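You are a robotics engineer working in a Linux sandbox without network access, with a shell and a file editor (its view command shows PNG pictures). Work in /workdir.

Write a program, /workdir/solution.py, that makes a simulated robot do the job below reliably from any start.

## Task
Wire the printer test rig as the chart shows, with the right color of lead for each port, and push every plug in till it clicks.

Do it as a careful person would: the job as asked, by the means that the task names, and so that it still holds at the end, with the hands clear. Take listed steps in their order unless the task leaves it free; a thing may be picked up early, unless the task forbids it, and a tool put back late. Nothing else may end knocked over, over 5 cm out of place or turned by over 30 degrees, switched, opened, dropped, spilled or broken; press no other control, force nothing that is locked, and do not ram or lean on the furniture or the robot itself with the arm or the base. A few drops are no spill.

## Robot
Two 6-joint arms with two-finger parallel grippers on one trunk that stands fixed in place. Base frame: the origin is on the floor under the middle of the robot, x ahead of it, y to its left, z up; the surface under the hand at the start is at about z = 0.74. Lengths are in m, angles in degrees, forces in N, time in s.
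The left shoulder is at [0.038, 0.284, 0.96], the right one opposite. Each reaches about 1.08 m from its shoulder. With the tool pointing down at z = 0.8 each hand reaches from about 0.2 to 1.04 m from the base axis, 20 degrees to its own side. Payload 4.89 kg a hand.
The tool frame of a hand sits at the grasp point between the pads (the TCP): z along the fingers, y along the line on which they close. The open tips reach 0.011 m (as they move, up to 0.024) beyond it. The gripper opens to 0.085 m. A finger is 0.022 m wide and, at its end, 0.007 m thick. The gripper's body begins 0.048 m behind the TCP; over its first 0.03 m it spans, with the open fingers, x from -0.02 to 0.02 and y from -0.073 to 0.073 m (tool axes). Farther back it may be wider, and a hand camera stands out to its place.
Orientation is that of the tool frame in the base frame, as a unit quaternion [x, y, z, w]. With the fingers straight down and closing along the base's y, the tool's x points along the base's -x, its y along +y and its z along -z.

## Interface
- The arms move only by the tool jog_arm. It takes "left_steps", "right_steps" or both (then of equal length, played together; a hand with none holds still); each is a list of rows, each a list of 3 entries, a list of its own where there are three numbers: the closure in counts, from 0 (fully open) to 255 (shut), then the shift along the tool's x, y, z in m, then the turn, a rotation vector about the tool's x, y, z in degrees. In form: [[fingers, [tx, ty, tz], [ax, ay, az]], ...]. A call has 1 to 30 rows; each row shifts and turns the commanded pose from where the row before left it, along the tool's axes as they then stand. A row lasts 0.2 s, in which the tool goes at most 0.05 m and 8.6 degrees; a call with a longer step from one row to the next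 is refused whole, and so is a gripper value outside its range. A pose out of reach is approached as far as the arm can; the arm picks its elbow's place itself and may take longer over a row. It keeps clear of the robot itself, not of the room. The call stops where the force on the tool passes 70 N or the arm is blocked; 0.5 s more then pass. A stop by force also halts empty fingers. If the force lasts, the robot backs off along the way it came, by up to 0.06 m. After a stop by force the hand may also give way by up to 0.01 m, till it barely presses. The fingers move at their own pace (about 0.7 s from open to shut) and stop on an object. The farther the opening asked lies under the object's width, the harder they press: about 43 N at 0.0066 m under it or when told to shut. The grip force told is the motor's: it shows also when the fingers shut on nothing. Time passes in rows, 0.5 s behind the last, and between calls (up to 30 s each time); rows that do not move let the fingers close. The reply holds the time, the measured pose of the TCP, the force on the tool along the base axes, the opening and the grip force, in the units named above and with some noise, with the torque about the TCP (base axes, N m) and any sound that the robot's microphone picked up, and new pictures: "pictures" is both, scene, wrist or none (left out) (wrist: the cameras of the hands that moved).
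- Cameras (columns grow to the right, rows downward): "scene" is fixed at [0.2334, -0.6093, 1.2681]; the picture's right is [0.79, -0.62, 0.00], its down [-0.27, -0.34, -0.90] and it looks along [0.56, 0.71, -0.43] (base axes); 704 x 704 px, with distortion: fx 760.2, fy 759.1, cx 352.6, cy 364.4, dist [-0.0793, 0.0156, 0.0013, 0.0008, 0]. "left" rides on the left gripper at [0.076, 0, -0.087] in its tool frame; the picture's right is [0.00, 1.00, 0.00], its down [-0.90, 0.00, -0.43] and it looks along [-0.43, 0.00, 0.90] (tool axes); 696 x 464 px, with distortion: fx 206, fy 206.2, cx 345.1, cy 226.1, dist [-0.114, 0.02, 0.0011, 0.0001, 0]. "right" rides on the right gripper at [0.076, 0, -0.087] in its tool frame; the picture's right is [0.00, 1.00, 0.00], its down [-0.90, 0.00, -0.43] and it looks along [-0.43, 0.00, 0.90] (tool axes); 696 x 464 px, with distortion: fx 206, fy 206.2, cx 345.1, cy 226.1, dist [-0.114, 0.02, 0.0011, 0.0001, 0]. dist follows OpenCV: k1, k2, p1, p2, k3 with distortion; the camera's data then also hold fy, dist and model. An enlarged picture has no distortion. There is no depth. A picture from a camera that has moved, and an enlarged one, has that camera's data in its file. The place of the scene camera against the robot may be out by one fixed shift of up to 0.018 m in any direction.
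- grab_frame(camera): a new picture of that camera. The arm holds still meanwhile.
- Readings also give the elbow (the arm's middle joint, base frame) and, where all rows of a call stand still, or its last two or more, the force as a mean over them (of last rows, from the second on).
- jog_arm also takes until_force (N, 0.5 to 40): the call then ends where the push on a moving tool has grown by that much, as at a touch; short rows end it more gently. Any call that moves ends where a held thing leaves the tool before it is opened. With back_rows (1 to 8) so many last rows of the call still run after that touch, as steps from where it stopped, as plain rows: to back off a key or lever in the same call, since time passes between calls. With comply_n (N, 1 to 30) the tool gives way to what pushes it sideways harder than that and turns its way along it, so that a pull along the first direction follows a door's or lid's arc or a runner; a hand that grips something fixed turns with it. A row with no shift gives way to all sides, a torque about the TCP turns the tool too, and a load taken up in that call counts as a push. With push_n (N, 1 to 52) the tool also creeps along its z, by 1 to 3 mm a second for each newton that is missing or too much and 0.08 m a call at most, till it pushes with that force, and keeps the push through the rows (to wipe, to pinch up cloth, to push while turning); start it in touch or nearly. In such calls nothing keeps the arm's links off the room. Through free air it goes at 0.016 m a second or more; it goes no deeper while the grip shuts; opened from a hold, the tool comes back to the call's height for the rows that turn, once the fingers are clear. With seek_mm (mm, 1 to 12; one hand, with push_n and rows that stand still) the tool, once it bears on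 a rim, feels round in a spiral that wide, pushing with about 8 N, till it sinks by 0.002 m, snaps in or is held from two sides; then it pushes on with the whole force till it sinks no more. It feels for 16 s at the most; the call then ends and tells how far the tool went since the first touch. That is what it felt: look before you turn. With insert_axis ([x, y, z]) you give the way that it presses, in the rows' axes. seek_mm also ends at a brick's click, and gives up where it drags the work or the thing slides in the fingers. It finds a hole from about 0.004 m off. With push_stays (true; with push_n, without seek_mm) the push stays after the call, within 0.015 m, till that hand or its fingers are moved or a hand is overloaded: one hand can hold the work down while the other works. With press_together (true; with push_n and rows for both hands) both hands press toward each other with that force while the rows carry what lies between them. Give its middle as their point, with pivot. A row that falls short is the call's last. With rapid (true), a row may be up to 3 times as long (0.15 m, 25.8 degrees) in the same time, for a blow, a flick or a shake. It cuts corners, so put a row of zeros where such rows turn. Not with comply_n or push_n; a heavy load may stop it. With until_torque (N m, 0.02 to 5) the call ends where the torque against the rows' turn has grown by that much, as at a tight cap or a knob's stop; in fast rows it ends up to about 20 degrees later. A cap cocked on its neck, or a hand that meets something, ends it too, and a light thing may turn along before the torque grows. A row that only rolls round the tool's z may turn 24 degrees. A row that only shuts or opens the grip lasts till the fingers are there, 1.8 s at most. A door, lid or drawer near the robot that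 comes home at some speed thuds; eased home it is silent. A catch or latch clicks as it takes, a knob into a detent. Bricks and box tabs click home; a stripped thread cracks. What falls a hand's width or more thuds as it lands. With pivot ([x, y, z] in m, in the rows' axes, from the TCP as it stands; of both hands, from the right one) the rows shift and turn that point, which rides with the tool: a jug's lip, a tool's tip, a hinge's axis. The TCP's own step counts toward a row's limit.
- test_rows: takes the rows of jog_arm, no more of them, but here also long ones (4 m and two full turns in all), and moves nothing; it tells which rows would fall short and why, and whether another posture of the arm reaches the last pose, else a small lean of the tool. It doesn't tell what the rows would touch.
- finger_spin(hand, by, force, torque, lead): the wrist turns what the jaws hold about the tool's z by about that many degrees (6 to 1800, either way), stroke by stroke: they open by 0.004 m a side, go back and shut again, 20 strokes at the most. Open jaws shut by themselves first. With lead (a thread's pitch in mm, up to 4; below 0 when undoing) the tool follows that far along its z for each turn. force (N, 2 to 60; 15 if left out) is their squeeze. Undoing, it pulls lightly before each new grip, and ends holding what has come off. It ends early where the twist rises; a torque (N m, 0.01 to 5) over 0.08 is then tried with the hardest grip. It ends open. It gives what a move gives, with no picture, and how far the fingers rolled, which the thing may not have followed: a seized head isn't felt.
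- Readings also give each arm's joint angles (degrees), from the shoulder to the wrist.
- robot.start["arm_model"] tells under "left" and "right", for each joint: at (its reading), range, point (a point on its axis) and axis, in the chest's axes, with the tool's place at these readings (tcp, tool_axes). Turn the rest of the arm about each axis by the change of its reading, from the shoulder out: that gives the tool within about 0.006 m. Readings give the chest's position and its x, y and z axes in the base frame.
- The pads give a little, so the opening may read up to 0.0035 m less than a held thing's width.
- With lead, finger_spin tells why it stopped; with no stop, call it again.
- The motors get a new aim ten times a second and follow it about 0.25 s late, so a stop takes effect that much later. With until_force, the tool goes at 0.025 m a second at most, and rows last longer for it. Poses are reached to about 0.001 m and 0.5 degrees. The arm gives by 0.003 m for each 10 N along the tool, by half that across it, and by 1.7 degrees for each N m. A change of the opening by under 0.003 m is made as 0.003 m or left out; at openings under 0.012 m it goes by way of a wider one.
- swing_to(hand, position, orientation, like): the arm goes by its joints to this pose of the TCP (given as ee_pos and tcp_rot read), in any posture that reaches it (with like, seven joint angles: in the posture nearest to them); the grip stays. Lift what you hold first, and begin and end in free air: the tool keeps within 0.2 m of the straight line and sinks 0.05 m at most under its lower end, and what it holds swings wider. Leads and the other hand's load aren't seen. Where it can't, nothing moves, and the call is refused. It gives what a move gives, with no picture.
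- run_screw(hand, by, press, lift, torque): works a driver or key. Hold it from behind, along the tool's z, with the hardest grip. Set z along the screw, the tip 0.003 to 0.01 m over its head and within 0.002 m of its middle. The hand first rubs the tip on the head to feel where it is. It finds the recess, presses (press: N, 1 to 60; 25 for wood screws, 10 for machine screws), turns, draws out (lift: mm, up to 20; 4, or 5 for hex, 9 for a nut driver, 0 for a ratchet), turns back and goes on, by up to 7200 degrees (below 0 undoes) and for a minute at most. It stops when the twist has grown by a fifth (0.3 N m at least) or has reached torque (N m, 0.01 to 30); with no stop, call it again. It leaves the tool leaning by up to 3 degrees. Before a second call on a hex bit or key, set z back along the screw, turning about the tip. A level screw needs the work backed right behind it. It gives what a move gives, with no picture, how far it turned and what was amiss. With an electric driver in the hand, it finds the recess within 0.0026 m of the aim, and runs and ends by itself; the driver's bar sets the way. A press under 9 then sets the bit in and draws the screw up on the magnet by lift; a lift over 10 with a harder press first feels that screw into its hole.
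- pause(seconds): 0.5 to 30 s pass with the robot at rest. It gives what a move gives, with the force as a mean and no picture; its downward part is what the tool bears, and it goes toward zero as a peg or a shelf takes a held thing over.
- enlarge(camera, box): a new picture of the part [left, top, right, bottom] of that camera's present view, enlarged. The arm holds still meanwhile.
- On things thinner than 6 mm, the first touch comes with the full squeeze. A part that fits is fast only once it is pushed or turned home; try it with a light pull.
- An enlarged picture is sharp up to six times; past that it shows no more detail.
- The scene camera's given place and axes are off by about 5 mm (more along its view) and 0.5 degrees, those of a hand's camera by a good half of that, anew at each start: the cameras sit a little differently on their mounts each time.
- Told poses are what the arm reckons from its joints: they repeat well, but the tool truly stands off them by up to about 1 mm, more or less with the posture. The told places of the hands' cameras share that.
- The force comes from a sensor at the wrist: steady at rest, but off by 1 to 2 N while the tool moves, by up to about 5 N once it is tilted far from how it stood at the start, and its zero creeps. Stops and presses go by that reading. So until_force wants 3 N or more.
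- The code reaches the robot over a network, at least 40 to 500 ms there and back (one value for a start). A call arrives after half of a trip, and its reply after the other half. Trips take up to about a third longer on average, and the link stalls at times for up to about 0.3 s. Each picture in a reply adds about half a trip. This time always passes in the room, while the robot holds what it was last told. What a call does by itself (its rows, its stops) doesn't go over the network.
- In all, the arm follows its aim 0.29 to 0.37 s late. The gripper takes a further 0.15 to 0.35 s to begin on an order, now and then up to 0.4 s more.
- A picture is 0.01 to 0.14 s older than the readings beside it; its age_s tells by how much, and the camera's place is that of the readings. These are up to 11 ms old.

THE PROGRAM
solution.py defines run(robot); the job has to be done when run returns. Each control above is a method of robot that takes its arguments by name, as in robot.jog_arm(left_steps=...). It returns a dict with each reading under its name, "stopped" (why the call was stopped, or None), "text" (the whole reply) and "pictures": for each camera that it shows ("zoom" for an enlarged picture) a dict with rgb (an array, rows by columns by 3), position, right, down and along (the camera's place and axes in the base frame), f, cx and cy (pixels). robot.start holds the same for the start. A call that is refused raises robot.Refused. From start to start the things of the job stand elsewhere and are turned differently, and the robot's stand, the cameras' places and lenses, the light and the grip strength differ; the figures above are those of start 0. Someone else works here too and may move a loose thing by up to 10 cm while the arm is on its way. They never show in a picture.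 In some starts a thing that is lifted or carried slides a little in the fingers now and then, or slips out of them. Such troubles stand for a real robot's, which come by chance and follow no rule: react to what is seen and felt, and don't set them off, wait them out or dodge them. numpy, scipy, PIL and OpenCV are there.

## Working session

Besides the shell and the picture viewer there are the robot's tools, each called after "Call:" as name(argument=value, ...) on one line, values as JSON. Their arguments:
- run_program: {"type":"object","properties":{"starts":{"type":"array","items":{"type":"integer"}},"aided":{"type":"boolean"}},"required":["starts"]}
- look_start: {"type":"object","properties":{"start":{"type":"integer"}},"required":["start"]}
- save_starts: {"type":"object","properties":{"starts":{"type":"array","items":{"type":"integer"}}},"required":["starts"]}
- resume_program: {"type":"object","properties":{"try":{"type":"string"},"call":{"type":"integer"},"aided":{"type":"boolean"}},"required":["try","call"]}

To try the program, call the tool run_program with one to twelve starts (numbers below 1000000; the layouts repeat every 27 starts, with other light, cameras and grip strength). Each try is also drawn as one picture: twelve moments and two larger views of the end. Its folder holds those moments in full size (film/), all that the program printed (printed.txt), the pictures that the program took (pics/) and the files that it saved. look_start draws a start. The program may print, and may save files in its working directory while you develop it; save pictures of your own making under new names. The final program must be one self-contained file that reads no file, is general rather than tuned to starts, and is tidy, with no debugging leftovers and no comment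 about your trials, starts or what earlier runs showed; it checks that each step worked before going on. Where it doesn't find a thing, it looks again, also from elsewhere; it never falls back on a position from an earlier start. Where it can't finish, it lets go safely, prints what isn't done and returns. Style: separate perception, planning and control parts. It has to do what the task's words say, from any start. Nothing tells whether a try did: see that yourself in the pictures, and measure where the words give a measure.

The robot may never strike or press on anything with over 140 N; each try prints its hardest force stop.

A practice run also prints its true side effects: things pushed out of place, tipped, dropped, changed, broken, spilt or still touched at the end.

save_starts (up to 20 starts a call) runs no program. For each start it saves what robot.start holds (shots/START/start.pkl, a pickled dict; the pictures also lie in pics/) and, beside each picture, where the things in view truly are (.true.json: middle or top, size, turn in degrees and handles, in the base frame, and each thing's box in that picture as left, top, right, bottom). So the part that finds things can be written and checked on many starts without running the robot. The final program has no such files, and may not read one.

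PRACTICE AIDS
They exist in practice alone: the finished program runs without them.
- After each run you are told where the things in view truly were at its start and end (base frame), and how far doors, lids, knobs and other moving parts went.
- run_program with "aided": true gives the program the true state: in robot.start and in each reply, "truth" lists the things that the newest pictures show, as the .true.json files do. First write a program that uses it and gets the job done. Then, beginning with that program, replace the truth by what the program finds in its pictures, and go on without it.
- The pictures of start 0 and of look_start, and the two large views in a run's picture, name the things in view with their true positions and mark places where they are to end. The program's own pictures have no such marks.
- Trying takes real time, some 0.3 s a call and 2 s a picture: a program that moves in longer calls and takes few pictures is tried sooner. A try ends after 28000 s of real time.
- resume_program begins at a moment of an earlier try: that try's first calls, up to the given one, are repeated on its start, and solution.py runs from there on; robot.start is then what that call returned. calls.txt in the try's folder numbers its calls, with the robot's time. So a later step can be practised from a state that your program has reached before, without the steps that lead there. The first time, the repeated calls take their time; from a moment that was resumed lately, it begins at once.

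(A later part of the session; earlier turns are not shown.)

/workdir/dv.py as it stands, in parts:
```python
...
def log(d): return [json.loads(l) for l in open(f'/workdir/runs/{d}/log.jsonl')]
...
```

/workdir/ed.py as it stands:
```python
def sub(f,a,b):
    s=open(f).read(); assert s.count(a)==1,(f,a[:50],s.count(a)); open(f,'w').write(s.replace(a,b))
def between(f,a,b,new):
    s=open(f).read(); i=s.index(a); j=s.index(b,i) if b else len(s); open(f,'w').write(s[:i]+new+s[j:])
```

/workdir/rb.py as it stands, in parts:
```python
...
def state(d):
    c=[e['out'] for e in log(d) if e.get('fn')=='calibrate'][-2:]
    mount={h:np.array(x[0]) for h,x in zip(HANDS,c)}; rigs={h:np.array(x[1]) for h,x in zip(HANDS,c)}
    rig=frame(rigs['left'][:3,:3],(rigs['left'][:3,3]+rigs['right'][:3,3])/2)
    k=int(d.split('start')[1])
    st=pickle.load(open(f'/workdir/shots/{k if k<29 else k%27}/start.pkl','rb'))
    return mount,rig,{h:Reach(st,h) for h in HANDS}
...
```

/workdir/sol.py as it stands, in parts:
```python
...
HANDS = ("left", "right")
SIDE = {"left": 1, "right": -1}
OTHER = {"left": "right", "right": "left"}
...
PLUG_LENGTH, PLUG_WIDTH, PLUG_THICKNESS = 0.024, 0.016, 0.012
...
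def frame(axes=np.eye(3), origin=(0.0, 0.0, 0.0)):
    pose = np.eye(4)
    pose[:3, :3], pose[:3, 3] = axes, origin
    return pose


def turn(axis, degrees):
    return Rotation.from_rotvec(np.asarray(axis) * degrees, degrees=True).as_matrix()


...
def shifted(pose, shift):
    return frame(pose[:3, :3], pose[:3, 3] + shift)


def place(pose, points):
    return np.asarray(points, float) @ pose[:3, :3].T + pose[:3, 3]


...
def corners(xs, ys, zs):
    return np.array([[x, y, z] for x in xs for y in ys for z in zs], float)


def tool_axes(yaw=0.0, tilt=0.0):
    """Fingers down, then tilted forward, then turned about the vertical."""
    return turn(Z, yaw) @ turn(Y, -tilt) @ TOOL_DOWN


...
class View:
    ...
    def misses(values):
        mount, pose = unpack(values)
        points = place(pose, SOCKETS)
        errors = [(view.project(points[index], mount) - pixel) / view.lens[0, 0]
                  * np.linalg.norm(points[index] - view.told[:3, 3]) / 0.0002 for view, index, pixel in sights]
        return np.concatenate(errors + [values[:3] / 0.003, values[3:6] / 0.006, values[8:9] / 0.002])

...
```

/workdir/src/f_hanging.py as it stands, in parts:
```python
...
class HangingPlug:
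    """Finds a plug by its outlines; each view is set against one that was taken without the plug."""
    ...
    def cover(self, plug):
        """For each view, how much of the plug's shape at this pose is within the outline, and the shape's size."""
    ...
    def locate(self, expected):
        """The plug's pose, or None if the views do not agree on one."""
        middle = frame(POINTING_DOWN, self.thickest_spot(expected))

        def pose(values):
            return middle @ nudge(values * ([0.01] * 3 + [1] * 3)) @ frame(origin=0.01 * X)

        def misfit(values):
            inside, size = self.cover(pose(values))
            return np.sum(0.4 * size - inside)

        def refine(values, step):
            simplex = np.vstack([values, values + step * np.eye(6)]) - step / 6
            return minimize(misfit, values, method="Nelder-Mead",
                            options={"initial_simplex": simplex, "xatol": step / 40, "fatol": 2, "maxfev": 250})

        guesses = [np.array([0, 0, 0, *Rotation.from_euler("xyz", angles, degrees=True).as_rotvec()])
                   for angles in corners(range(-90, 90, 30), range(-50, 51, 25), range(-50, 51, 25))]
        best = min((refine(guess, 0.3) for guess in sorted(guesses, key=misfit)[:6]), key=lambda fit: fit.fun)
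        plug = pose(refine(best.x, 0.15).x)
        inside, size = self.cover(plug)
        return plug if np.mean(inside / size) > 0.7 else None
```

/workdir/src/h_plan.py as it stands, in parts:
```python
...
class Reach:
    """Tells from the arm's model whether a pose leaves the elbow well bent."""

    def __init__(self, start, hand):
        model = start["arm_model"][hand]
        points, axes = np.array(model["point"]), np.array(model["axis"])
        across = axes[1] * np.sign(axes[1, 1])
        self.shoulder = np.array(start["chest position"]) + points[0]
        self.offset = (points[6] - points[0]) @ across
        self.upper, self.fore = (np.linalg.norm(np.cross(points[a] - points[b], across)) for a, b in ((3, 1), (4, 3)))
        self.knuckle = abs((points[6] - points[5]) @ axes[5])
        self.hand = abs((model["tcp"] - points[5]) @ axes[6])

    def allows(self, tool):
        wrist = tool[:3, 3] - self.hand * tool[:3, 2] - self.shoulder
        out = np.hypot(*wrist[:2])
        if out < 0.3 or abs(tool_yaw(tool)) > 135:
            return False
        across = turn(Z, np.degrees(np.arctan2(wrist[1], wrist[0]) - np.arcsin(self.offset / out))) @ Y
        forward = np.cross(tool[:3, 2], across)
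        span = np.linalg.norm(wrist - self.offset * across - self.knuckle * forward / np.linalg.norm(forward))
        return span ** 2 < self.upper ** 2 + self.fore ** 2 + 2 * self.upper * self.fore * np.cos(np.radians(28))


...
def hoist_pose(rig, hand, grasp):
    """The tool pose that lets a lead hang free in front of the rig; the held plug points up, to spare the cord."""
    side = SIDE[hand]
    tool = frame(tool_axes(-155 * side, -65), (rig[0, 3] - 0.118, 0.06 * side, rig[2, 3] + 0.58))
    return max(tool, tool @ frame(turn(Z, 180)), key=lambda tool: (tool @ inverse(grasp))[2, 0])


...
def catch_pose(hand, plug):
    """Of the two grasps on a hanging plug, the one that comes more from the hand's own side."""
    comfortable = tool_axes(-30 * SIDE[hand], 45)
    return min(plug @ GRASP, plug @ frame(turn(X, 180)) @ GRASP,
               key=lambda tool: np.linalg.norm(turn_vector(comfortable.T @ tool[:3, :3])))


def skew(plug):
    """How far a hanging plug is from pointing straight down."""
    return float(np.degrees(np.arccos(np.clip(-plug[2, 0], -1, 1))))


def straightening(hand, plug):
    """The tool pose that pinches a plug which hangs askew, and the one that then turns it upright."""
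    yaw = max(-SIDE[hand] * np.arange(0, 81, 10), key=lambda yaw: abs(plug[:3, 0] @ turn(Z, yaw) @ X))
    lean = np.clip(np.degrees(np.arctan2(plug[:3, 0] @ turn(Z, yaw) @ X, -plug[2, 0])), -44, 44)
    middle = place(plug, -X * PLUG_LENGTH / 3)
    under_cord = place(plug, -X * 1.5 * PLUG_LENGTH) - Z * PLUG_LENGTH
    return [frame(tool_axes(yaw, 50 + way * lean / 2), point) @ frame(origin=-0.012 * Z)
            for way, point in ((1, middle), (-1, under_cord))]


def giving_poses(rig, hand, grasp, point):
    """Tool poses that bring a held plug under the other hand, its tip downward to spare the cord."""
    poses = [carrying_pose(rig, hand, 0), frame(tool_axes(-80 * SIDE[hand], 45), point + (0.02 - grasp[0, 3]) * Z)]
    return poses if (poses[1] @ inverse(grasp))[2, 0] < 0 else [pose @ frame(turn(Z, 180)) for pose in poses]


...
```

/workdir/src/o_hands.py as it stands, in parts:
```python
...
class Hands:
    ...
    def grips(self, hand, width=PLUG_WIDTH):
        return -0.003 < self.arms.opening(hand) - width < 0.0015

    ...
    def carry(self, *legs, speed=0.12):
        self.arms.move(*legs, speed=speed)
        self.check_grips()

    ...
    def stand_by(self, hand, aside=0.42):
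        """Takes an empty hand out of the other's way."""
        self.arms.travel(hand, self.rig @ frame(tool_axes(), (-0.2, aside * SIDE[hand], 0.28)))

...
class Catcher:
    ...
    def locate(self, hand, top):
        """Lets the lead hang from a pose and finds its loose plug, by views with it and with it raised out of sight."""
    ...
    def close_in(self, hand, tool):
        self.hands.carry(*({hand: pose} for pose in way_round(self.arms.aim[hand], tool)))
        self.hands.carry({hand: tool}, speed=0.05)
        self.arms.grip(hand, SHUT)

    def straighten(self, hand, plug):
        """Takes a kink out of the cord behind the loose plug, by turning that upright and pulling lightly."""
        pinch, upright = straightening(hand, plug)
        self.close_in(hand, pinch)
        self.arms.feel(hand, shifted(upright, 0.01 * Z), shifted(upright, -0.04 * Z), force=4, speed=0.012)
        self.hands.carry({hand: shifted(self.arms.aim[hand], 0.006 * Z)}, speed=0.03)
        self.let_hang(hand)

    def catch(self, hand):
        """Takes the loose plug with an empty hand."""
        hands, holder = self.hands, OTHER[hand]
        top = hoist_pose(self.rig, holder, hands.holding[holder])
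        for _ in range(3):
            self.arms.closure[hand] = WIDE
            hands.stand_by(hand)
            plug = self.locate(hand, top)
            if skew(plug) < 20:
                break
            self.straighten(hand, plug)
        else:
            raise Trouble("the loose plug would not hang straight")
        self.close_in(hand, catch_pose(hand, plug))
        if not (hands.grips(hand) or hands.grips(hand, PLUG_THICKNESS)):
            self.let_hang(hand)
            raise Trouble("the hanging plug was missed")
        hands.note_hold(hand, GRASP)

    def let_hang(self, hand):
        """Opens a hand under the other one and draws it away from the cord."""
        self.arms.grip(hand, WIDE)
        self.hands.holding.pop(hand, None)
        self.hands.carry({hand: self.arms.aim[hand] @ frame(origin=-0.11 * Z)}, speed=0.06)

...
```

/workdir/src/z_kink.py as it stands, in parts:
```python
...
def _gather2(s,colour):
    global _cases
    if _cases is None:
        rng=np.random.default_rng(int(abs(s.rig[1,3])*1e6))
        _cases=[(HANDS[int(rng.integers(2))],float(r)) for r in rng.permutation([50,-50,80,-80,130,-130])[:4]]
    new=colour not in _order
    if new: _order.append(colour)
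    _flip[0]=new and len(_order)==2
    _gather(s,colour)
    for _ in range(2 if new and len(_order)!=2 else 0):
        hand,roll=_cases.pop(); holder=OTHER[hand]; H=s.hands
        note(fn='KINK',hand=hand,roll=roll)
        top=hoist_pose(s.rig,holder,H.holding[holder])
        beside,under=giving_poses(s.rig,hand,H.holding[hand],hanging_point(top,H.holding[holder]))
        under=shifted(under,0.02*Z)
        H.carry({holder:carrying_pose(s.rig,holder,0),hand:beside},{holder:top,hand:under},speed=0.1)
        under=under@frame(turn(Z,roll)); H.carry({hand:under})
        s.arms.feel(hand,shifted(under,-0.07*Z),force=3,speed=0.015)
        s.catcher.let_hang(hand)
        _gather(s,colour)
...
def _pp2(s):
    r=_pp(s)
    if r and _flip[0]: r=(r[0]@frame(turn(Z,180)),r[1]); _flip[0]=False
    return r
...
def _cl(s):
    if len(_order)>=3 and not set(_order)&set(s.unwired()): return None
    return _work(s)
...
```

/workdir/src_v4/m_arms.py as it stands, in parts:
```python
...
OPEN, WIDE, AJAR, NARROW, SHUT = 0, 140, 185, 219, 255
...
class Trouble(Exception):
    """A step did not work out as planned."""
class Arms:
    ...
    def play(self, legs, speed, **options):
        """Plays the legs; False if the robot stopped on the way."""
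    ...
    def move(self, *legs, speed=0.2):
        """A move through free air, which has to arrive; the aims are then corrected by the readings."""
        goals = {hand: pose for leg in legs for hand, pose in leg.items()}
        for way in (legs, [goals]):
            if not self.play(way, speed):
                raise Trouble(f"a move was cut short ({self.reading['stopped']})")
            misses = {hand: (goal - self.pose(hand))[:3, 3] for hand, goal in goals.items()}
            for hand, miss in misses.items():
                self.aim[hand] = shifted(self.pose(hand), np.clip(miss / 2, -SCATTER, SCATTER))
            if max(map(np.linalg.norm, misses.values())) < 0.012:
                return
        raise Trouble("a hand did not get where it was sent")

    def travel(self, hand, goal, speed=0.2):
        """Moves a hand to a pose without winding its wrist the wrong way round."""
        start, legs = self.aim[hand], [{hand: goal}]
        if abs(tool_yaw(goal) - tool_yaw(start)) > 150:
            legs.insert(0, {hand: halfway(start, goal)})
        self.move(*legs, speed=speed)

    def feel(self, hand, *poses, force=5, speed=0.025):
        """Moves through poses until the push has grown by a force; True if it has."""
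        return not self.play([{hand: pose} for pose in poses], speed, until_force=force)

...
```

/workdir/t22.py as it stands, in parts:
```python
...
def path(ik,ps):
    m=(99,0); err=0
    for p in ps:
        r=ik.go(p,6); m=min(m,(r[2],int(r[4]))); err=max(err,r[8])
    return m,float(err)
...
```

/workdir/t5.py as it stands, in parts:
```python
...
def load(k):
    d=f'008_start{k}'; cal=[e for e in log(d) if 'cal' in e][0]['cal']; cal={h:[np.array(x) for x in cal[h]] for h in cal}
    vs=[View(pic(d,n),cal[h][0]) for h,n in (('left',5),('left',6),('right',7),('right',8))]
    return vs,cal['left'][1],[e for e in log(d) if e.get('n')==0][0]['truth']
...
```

```bash
cd /workdir && python - <<'E'
from ed import *
F='src/f_hanging.py'; H='src/h_plan.py'; O='src/o_hands.py'; M='src/m_arms.py'
between(F,'        guesses = [np.array([0, 0, 0,','        inside, size = self.cover(plug)','''        def guess(twist):
            leans = corners([twist], range(-50, 51, 25), range(-50, 51, 25))
            turns = Rotation.from_euler("xyz", leans, degrees=True).as_rotvec()
            return min(np.pad(turns, ((0, 0), (3, 0))), key=misfit)

        fits = [refine(refine(guess(twist), 0.3).x, 0.15) for twist in range(-90, 90, 20)]
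        plug = pose(refine(min(fits, key=lambda fit: fit.fun).x, 0.15).x)
''')
between(H,'def straightening(','def giving_poses(','''def straightening(hand, plug):
    """The tool pose that pinches a plug which hangs askew, and one that bends it back beyond upright."""
    yaw = max(-SIDE[hand] * np.arange(0, 81, 10), key=lambda yaw: abs(plug[:3, 0] @ turn(Z, yaw) @ X))
    lean = np.sign(plug[:3, 0] @ turn(Z, yaw) @ X)
    middle = place(plug, -X * PLUG_LENGTH / 3)
    under_cord = place(plug, -X * 1.5 * PLUG_LENGTH) - Z * PLUG_LENGTH
    return [frame(tool_axes(yaw, 46 + swing * lean), point) @ frame(origin=-0.012 * Z)
            for swing, point in ((28, middle), (-28, under_cord))]


''')
sub(H,'''        forward = np.cross(tool[:3, 2], across)
''','''        if abs(tool[:3, 2] @ across) > np.cos(np.radians(28)):
            return False
        forward = np.cross(tool[:3, 2], across)
''')
sub(H,'whether a pose leaves the elbow well bent.','whether a pose leaves elbow and wrist well within their range.')
between(O,'    def straighten(self, hand, plug):','        if not (hands.grips(hand) or','''    def straighten(self, hand, plug):
        """Takes a kink out of the cord behind the loose plug, by bending it back under a light pull."""
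        pinch, bent = straightening(hand, plug)
        self.close_in(hand, pinch)
        self.arms.feel(hand, shifted(bent, 0.01 * Z), shifted(bent, -0.04 * Z), force=4, speed=0.012)
        self.hands.carry({hand: shifted(self.arms.aim[hand], 0.006 * Z)}, speed=0.03)
        self.let_hang(hand)

    def plan_catch(self, hand):
        """The tool pose that takes the loose plug, once that hangs straight enough."""
        top = hoist_pose(self.rig, OTHER[hand], self.hands.holding[OTHER[hand]])
        self.arms.closure[hand] = WIDE
        for most_skew in (25, 30, 45, 60):
            self.hands.stand_by(hand)
            plug = self.locate(hand, top)
            if skew(plug) < most_skew and self.hands.reach[hand].allows(catch_pose(hand, plug)):
                return catch_pose(hand, plug)
            self.straighten(hand, plug)
        raise Trouble("the loose plug would not hang straight")

    def catch(self, hand):
        """Takes the loose plug with an empty hand."""
        hands = self.hands
        self.close_in(hand, self.plan_catch(hand))
''')
sub(M,'''            if max(map(np.linalg.norm, misses.values())) < 0.012:
                return
''','''            if max(map(np.linalg.norm, misses.values())) < 0.012:
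                return
            for hand in goals:
                self.unwind(hand)
''')
sub(M,'''    def travel(self, hand, goal, speed=0.2):''','''    def unwind(self, hand):
        """Rolls a wrist back that is wound to the end of its range."""
        angle = self.reading[hand + "_joint angles"][-1]
        if abs(angle) > self.robot.start["arm_model"][hand]["range"][-1][1] - 8:
            self.play([{hand: self.aim[hand] @ frame(turn(Z, 50 * SIDE[hand] * np.sign(angle)))}], 0.2)

    def travel(self, hand, goal, speed=0.2):''')
E
python build.py; cat > hs2.py <<'E'
from rb import *
import pickle,sys,time
from multiprocessing import Pool
cv2.setNumThreads(1)
C=pickle.load(open('/tmp/hang.pkl','rb'))
def err(p,t):
    return round((np.degrees(np.arctan2(p[1,1],p[0,1]))-t['yaw']+90)%180-90)
def one(k):
    name,six,c,t=C[k]; H=HangingPlug(six[3:][::-1],six[:3]); r=[]; t0=time.process_time()
    for off in ([0.0031,-0.0042,0.0007],[-0.0105,0.0013,-0.0051]):
        p=H.locate(c+off); r.append((err(p,t),round(float(np.linalg.norm(place(p,[-0.0109,0,0])-t['centre']))*1000,1)))
    return name,t['tilt'],r,round((time.process_time()-t0)/2,1)
with Pool(2) as P:
    R=P.map(one,range(len(C)))
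for r in R:
    if max(abs(e[0]) for e in r[2])>5 or max(e[1] for e in r[2])>2.5: print(r)
print(np.std([e[0] for r in R for e in r[2]]),np.mean([e[1] for r in R for e in r[2]]),np.mean([r[3] for r in R]))
E
time python hs2.py; python - <<'E'
from rb import *
st=pickle.load(open('/workdir/shots/0/start.pkl','rb'))
for h in HANDS: print(st['arm_model'][h]['range'][-1],np.array(st['arm_model'][h]['axis'])[6],np.array(st['arm_model'][h]['tool_axes']))
# the reach test against all catches so far
import os
for d in sorted(os.listdir('runs')):
    if d[:3]<'019' or not os.path.exists(f'runs/{d}/log.jsonl'): continue
    try: m,rig,reach=state(d)
    except Exception: continue
    for e in log(d):
        if e.get('enter')=='locate': hand=e['a'][0]
        if e.get('leave')=='locate' and 'out' in e:
            p=np.array(e['out'])
            if not reach[hand].allows(catch_pose(hand,p)): print('refused',d,hand,round(skew(p)))
E
```

```text
('020_start5#211', 6, [(6, 0.8), (5, 0.9)], 2.0)
('021_start11#327', 2, [(7, 1.1), (6, 1.1)], 1.6)
('023_start24#116', 6, [(13, 2.9), (10, 3.0)], 1.8)
('023_start24#186', 2, [(-4, 2.9), (-4, 2.9)], 1.7)
('023_start24#295', 72, [(3, 2.7), (3, 2.7)], 1.4)
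('023_start25#359', 59, [(-7, 1.1), (-7, 1.1)], 1.9)
('023_start25#390', 59, [(-5, 0.9), (-6, 0.7)], 2.0)
('024_start25#114', 15, [(6, 0.9), (4, 0.9)], 1.8)
('024_start4#271', 22, [(6, 1.4), (7, 1.5)], 1.5)
2.7880308759720682 1.152061855670103 1.682474226804124
[-175.0, 175.0] [-0.0002  0.0001  1.    ] [[-1.     -0.0002 -0.0002]
 [-0.0002  1.     -0.0001]
 [ 0.0002 -0.0001 -1.    ]]
[-175.0, 175.0] [ 0.0001 -0.0001 -1.    ] [[-1.      0.     -0.0001]
 [ 0.      1.     -0.0001]
 [ 0.0001 -0.0001 -1.    ]]
refused 023_start2 left 44
refused 023_start2 left 45
refused 023_start2 left 45
refused 023_start2 left 45
refused 023_start2 left 45
refused 023_start25 left 57
refused 023_start25 left 58
refused 023_start25 left 58
refused 023_start25 left 59
real	3m33.499s
user	6m34.965s
sys	0m5.788s
```

```bash
cd /workdir && python - <<'E'
from ed import *
K='src/z_kink.py'
sub(K,"_cases=[(HANDS[int(rng.integers(2))],float(r)) for r in rng.permutation([50,-50,80,-80,130,-130])[:4]]",
 "_cases=[(h,float(r*SIDE[h])) for r in rng.permutation([130,-130,-160,-185]) for h in [HANDS[int(rng.integers(2))]]]")
sub(K,"_flip[0]=new and len(_order)==2","_flip[0]=False")
sub(K,"range(2 if new and len(_order)!=2 else 0):\n","range(2 if new else 0):\n        if not _cases: break\n")
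sub(K,"under=under@frame(turn(Z,roll)); H.carry({hand:under})","half=under@frame(turn(Z,roll/2)); under=under@frame(turn(Z,roll)); H.carry({hand:half},{hand:under})")
sub(K,"len(_order)>=3","len(_order)>=2")
E
python build.py z_dev.py z_kink.py
```

```text
(no output)
```

Call:
run_program(starts=[24,25,26,4], aided=true)

```text
start 24: the program ran to its end; ended at 474 s after 259 calls; force stops 0; side effects: none; picture: runs/025_start24/film.png
truly, at the start (base frame, m): motor lead middle [0.679, -0.123, 0.743]; motor plug middle [0.68, 0.1, 0.746], turned 0.0 degrees; motor plug middle [0.679, -0.347, 0.746], turned 180.0 degrees; motor lead middle [0.738, -0.138, 0.743]; motor plug middle [0.729, 0.085, 0.746], turned 2.0 degrees; motor plug middle [0.746, -0.362, 0.746], turned -178.0 degrees; motor lead middle [0.645, -0.006, 0.743]; motor plug middle [0.643, 0.217, 0.746], turned 0.0 degrees; motor plug middle [0.646, -0.23, 0.746], turned -180.0 degrees; motor lead middle [0.755, -0.033, 0.743]; motor plug middle [0.75, 0.191, 0.746], turned 1.0 degrees; motor plug middle [0.759, -0.256, 0.746], turned -179.0 degrees; motor lead middle [0.699, -0.042, 0.743]; motor plug middle [0.692, 0.182, 0.746], turned 2.0 degrees; motor plug middle [0.705, -0.265, 0.746], turned -178.0 degrees; knurled nut middle [0.74, 0.28, 0.747], turned -90.0 degrees
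truly, at the end (base frame, m): motor lead middle [0.679, -0.123, 0.743]; motor plug middle [0.68, 0.1, 0.746], turned 0.0 degrees; motor plug middle [0.679, -0.347, 0.746], turned 180.0 degrees; motor lead middle [0.738, -0.138, 0.743]; motor plug middle [0.729, 0.085, 0.746], turned 2.0 degrees; motor plug middle [0.746, -0.362, 0.746], turned -178.0 degrees; motor lead middle [0.857, -0.181, 0.899]; motor plug middle [0.844, -0.06, 0.8], turned 90.0 degrees; motor plug middle [0.827, -0.32, 0.817], turned 90.0 degrees; motor lead middle [0.755, -0.033, 0.743]; motor plug middle [0.75, 0.191, 0.746], turned 1.0 degrees; motor plug middle [0.759, -0.256, 0.746], turned -179.0 degrees; motor lead middle [0.862, -0.145, 0.917]; motor plug middle [0.844, -0.124, 0.799], turned 89.0 degrees; motor plug middle [0.827, -0.19, 0.817], turned 90.0 degrees; servo middle [0.712, -0.46, 0.749], turned -84.0 degrees
With the yellow lead, the hanging plug was not made out.
With the white lead, a hand did not get where it was sent.
Not done: these leads are not wired: green, red, blue.

start 25: the program ran to its end; ended at 519 s after 256 calls; force stops 0; side effects: none; picture: runs/025_start25/film.png
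truly, at the start (base frame, m): motor lead middle [0.643, -0.072, 0.743]; motor plug middle [0.672, 0.149, 0.746], turned -10.0 degrees; motor plug middle [0.618, -0.295, 0.746], turned 174.0 degrees; motor lead middle [0.739, -0.074, 0.743]; motor plug middle [0.737, 0.15, 0.746], turned 1.0 degrees; motor plug middle [0.741, -0.297, 0.746], turned -179.0 degrees; motor lead middle [0.645, 0.065, 0.743]; motor plug middle [0.673, 0.286, 0.746], turned -7.0 degrees; motor plug middle [0.621, -0.157, 0.746], turned 173.0 degrees; motor lead middle [0.762, 0.018, 0.743]; motor plug middle [0.762, 0.241, 0.746], turned 0.0 degrees; motor plug middle [0.762, -0.206, 0.746], turned -180.0 degrees; motor lead middle [0.714, 0.024, 0.743]; motor plug middle [0.721, 0.247, 0.746], turned -2.0 degrees; motor plug middle [0.707, -0.2, 0.746], turned 178.0 degrees; knurled nut middle [0.74, 0.33, 0.747], turned -90.0 degrees
truly, at the end (base frame, m): motor lead middle [0.643, -0.072, 0.743]; motor plug middle [0.672, 0.149, 0.746], turned -10.0 degrees; motor plug middle [0.618, -0.295, 0.746], turned 174.0 degrees; motor lead middle [0.868, 0.092, 0.911]; motor plug middle [0.827, 0.185, 0.817], turned 90.0 degrees; motor plug middle [0.844, 0.022, 0.799], turned 90.0 degrees; motor lead middle [0.645, 0.065, 0.743]; motor plug middle [0.673, 0.286, 0.746], turned -7.0 degrees; motor plug middle [0.621, -0.157, 0.746], turned 173.0 degrees; motor lead middle [0.762, 0.018, 0.743]; motor plug middle [0.762, 0.241, 0.746], turned 0.0 degrees; motor plug middle [0.762, -0.206, 0.746], turned -180.0 degrees; motor lead middle [0.877, -0.098, 0.91]; motor plug middle [0.844, -0.074, 0.799], turned 90.0 degrees; motor plug middle [0.827, -0.14, 0.817], turned 91.0 degrees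; servo middle [0.712, -0.41, 0.749], turned -84.0 degrees
With the white lead, the hanging plug was not made out.
With the red lead, the hanging plug was not made out.
Not done: these leads are not wired: green, yellow, blue.

start 26: the program ran to its end; ended at 500 s after 255 calls; force stops 0; side effects: none; picture: runs/025_start26/film.png
truly, at the start (base frame, m): motor lead middle [0.725, -0.042, 0.744]; motor plug middle [0.754, 0.176, 0.746], turned -19.0 degrees; motor plug middle [0.743, -0.264, 0.746], turned -171.0 degrees; motor lead middle [0.781, 0.004, 0.743]; motor plug middle [0.781, 0.227, 0.746], turned 0.0 degrees; motor plug middle [0.781, -0.22, 0.746], turned 180.0 degrees; motor lead middle [0.697, 0.122, 0.743]; motor plug middle [0.726, 0.343, 0.746], turned -5.0 degrees; motor plug middle [0.673, -0.1, 0.746], turned 173.0 degrees; motor lead middle [0.812, 0.04, 0.743]; motor plug middle [0.812, 0.263, 0.746], turned 0.0 degrees; motor plug middle [0.812, -0.184, 0.746], turned 180.0 degrees; motor lead middle [0.728, 0.062, 0.743]; motor plug middle [0.694, 0.281, 0.746], turned -2.0 degrees; motor plug middle [0.754, -0.156, 0.746], turned 173.0 degrees; servo middle [0.762, -0.36, 0.749], turned -84.0 degrees
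truly, at the end (base frame, m): motor lead middle [0.89, 0.106, 0.911]; motor plug middle [0.877, 0.17, 0.818], turned 90.0 degrees; motor plug middle [0.894, 0.104, 0.799], turned 90.0 degrees; motor lead middle [0.781, 0.004, 0.743]; motor plug middle [0.781, 0.227, 0.746], turned 0.0 degrees; motor plug middle [0.781, -0.22, 0.746], turned 180.0 degrees; motor lead middle [0.698, 0.122, 0.743]; motor plug middle [0.726, 0.343, 0.746], turned -5.0 degrees; motor plug middle [0.673, -0.1, 0.746], turned 173.0 degrees; motor lead middle [0.812, 0.04, 0.743]; motor plug middle [0.812, 0.263, 0.746], turned 0.0 degrees; motor plug middle [0.812, -0.184, 0.746], turned 180.0 degrees; motor lead middle [0.909, -0.042, 0.917]; motor plug middle [0.894, -0.024, 0.799], turned 89.0 degrees; motor plug middle [0.877, -0.09, 0.817], turned 90.0 degrees; servo middle [0.762, -0.36, 0.749], turned -84.0 degrees
With the blue lead, the hanging plug was not made out.
With the white lead, a hand did not get where it was sent.
Not done: these leads are not wired: green, yellow, red.

start 4: the program ran to its end; ended at 597 s after 291 calls; force stops 0; side effects: none; picture: runs/025_start4/film.png
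truly, at the start (base frame, m): motor lead middle [0.707, 0.047, 0.743]; motor plug middle [0.676, 0.262, 0.746], turned -8.0 degrees; motor plug middle [0.751, -0.168, 0.746], turned 179.0 degrees; motor lead middle [0.709, 0.054, 0.744]; motor plug middle [0.741, 0.274, 0.746], turned -7.0 degrees; motor plug middle [0.689, -0.168, 0.746], turned 179.0 degrees; motor lead middle [0.657, 0.132, 0.743]; motor plug middle [0.662, 0.355, 0.746], turned -2.0 degrees; motor plug middle [0.651, -0.092, 0.746], turned 179.0 degrees; motor lead middle [0.762, 0.121, 0.743]; motor plug middle [0.762, 0.344, 0.746], turned 0.0 degrees; motor plug middle [0.761, -0.103, 0.746], turned -180.0 degrees; motor lead middle [0.7, 0.211, 0.743]; motor plug middle [0.697, 0.434, 0.746], turned 2.0 degrees; motor plug middle [0.689, -0.011, 0.746], turned -178.0 degrees; servo middle [0.712, -0.26, 0.749], turned -84.0 degrees
truly, at the end (base frame, m): motor lead middle [0.704, 0.044, 0.744]; motor plug middle [0.676, 0.263, 0.746], turned -5.0 degrees; motor plug middle [0.753, -0.173, 0.746], turned -173.0 degrees; motor lead middle [0.865, 0.237, 0.91]; motor plug middle [0.827, 0.335, 0.818], turned 90.0 degrees; motor plug middle [0.844, 0.172, 0.799], turned 90.0 degrees; motor lead middle [0.852, 0.015, 0.905]; motor plug middle [0.844, 0.14, 0.799], turned 90.0 degrees; motor plug middle [0.827, -0.12, 0.817], turned 90.0 degrees; motor lead middle [0.762, 0.121, 0.743]; motor plug middle [0.762, 0.344, 0.746], turned 0.0 degrees; motor plug middle [0.761, -0.103, 0.746], turned -180.0 degrees; motor lead middle [0.699, 0.211, 0.743]; motor plug middle [0.697, 0.434, 0.746], turned 2.0 degrees; motor plug middle [0.689, -0.012, 0.746], turned -179.0 degrees; servo middle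 [0.712, -0.26, 0.749], turned -84.0 degrees
With the yellow lead, a hand did not get where it was sent.
With the red lead, the hanging plug was not made out.
Not done: these leads are not wired: white, green, blue.
```

```bash
cd /workdir && ls && ls src && wc -l src/*.py && ls runs 2>/dev/null | tail -20
```

```text
ba.py
build.py
ca.py
cal0.npy
ch.py
ch2.py
ch3.py
dv.py
ed.py
ev.py
f_held_edges.py
grab.py
hg.py
hov.py
hs.py
hs2.py
hv.py
hv2.py
ik.py
inh.py
inhset.py
ins.py
lg.py
lib0.py
lib1.py
meas.py
mg.py
mkres.py
mont.py
mv.py
pics
rb.py
runs
seq.py
shots
slips.py
sol.py
solution.py
src
src_v1
src_v2
src_v3
src_v4
start0
sv.py
t1.py
t2.py
t20.py
t21.py
t22.py
t3.py
t4.py
t5.py
t6.py
t7.py
t8.py
t9.py
tr.py
tri.py
v
a_geom.py
b_view.py
c_rig.py
d_chart.py
e_table.py
f_hanging.py
h_plan.py
m_arms.py
n_scout.py
o_hands.py
p_job.py
z_dev.py
z_force.py
z_hang.py
z_kink.py
z_probe.py
z_survey.py
   91 src/a_geom.py
  103 src/b_view.py
   74 src/c_rig.py
  171 src/d_chart.py
  147 src/e_table.py
   84 src/f_hanging.py
  219 src/h_plan.py
  149 src/m_arms.py
  122 src/n_scout.py
  315 src/o_hands.py
  162 src/p_job.py
   68 src/z_dev.py
   61 src/z_force.py
   28 src/z_hang.py
   41 src/z_kink.py
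   16 src/z_probe.py
   24 src/z_survey.py
 1875 total
022_start16
022_start17
022_start18
022_start19
022_start20
022_start21
022_start22
022_start23
023_start2
023_start24
023_start25
023_start26
024_start24
024_start25
024_start26
024_start4
025_start24
025_start25
025_start26
025_start4
```

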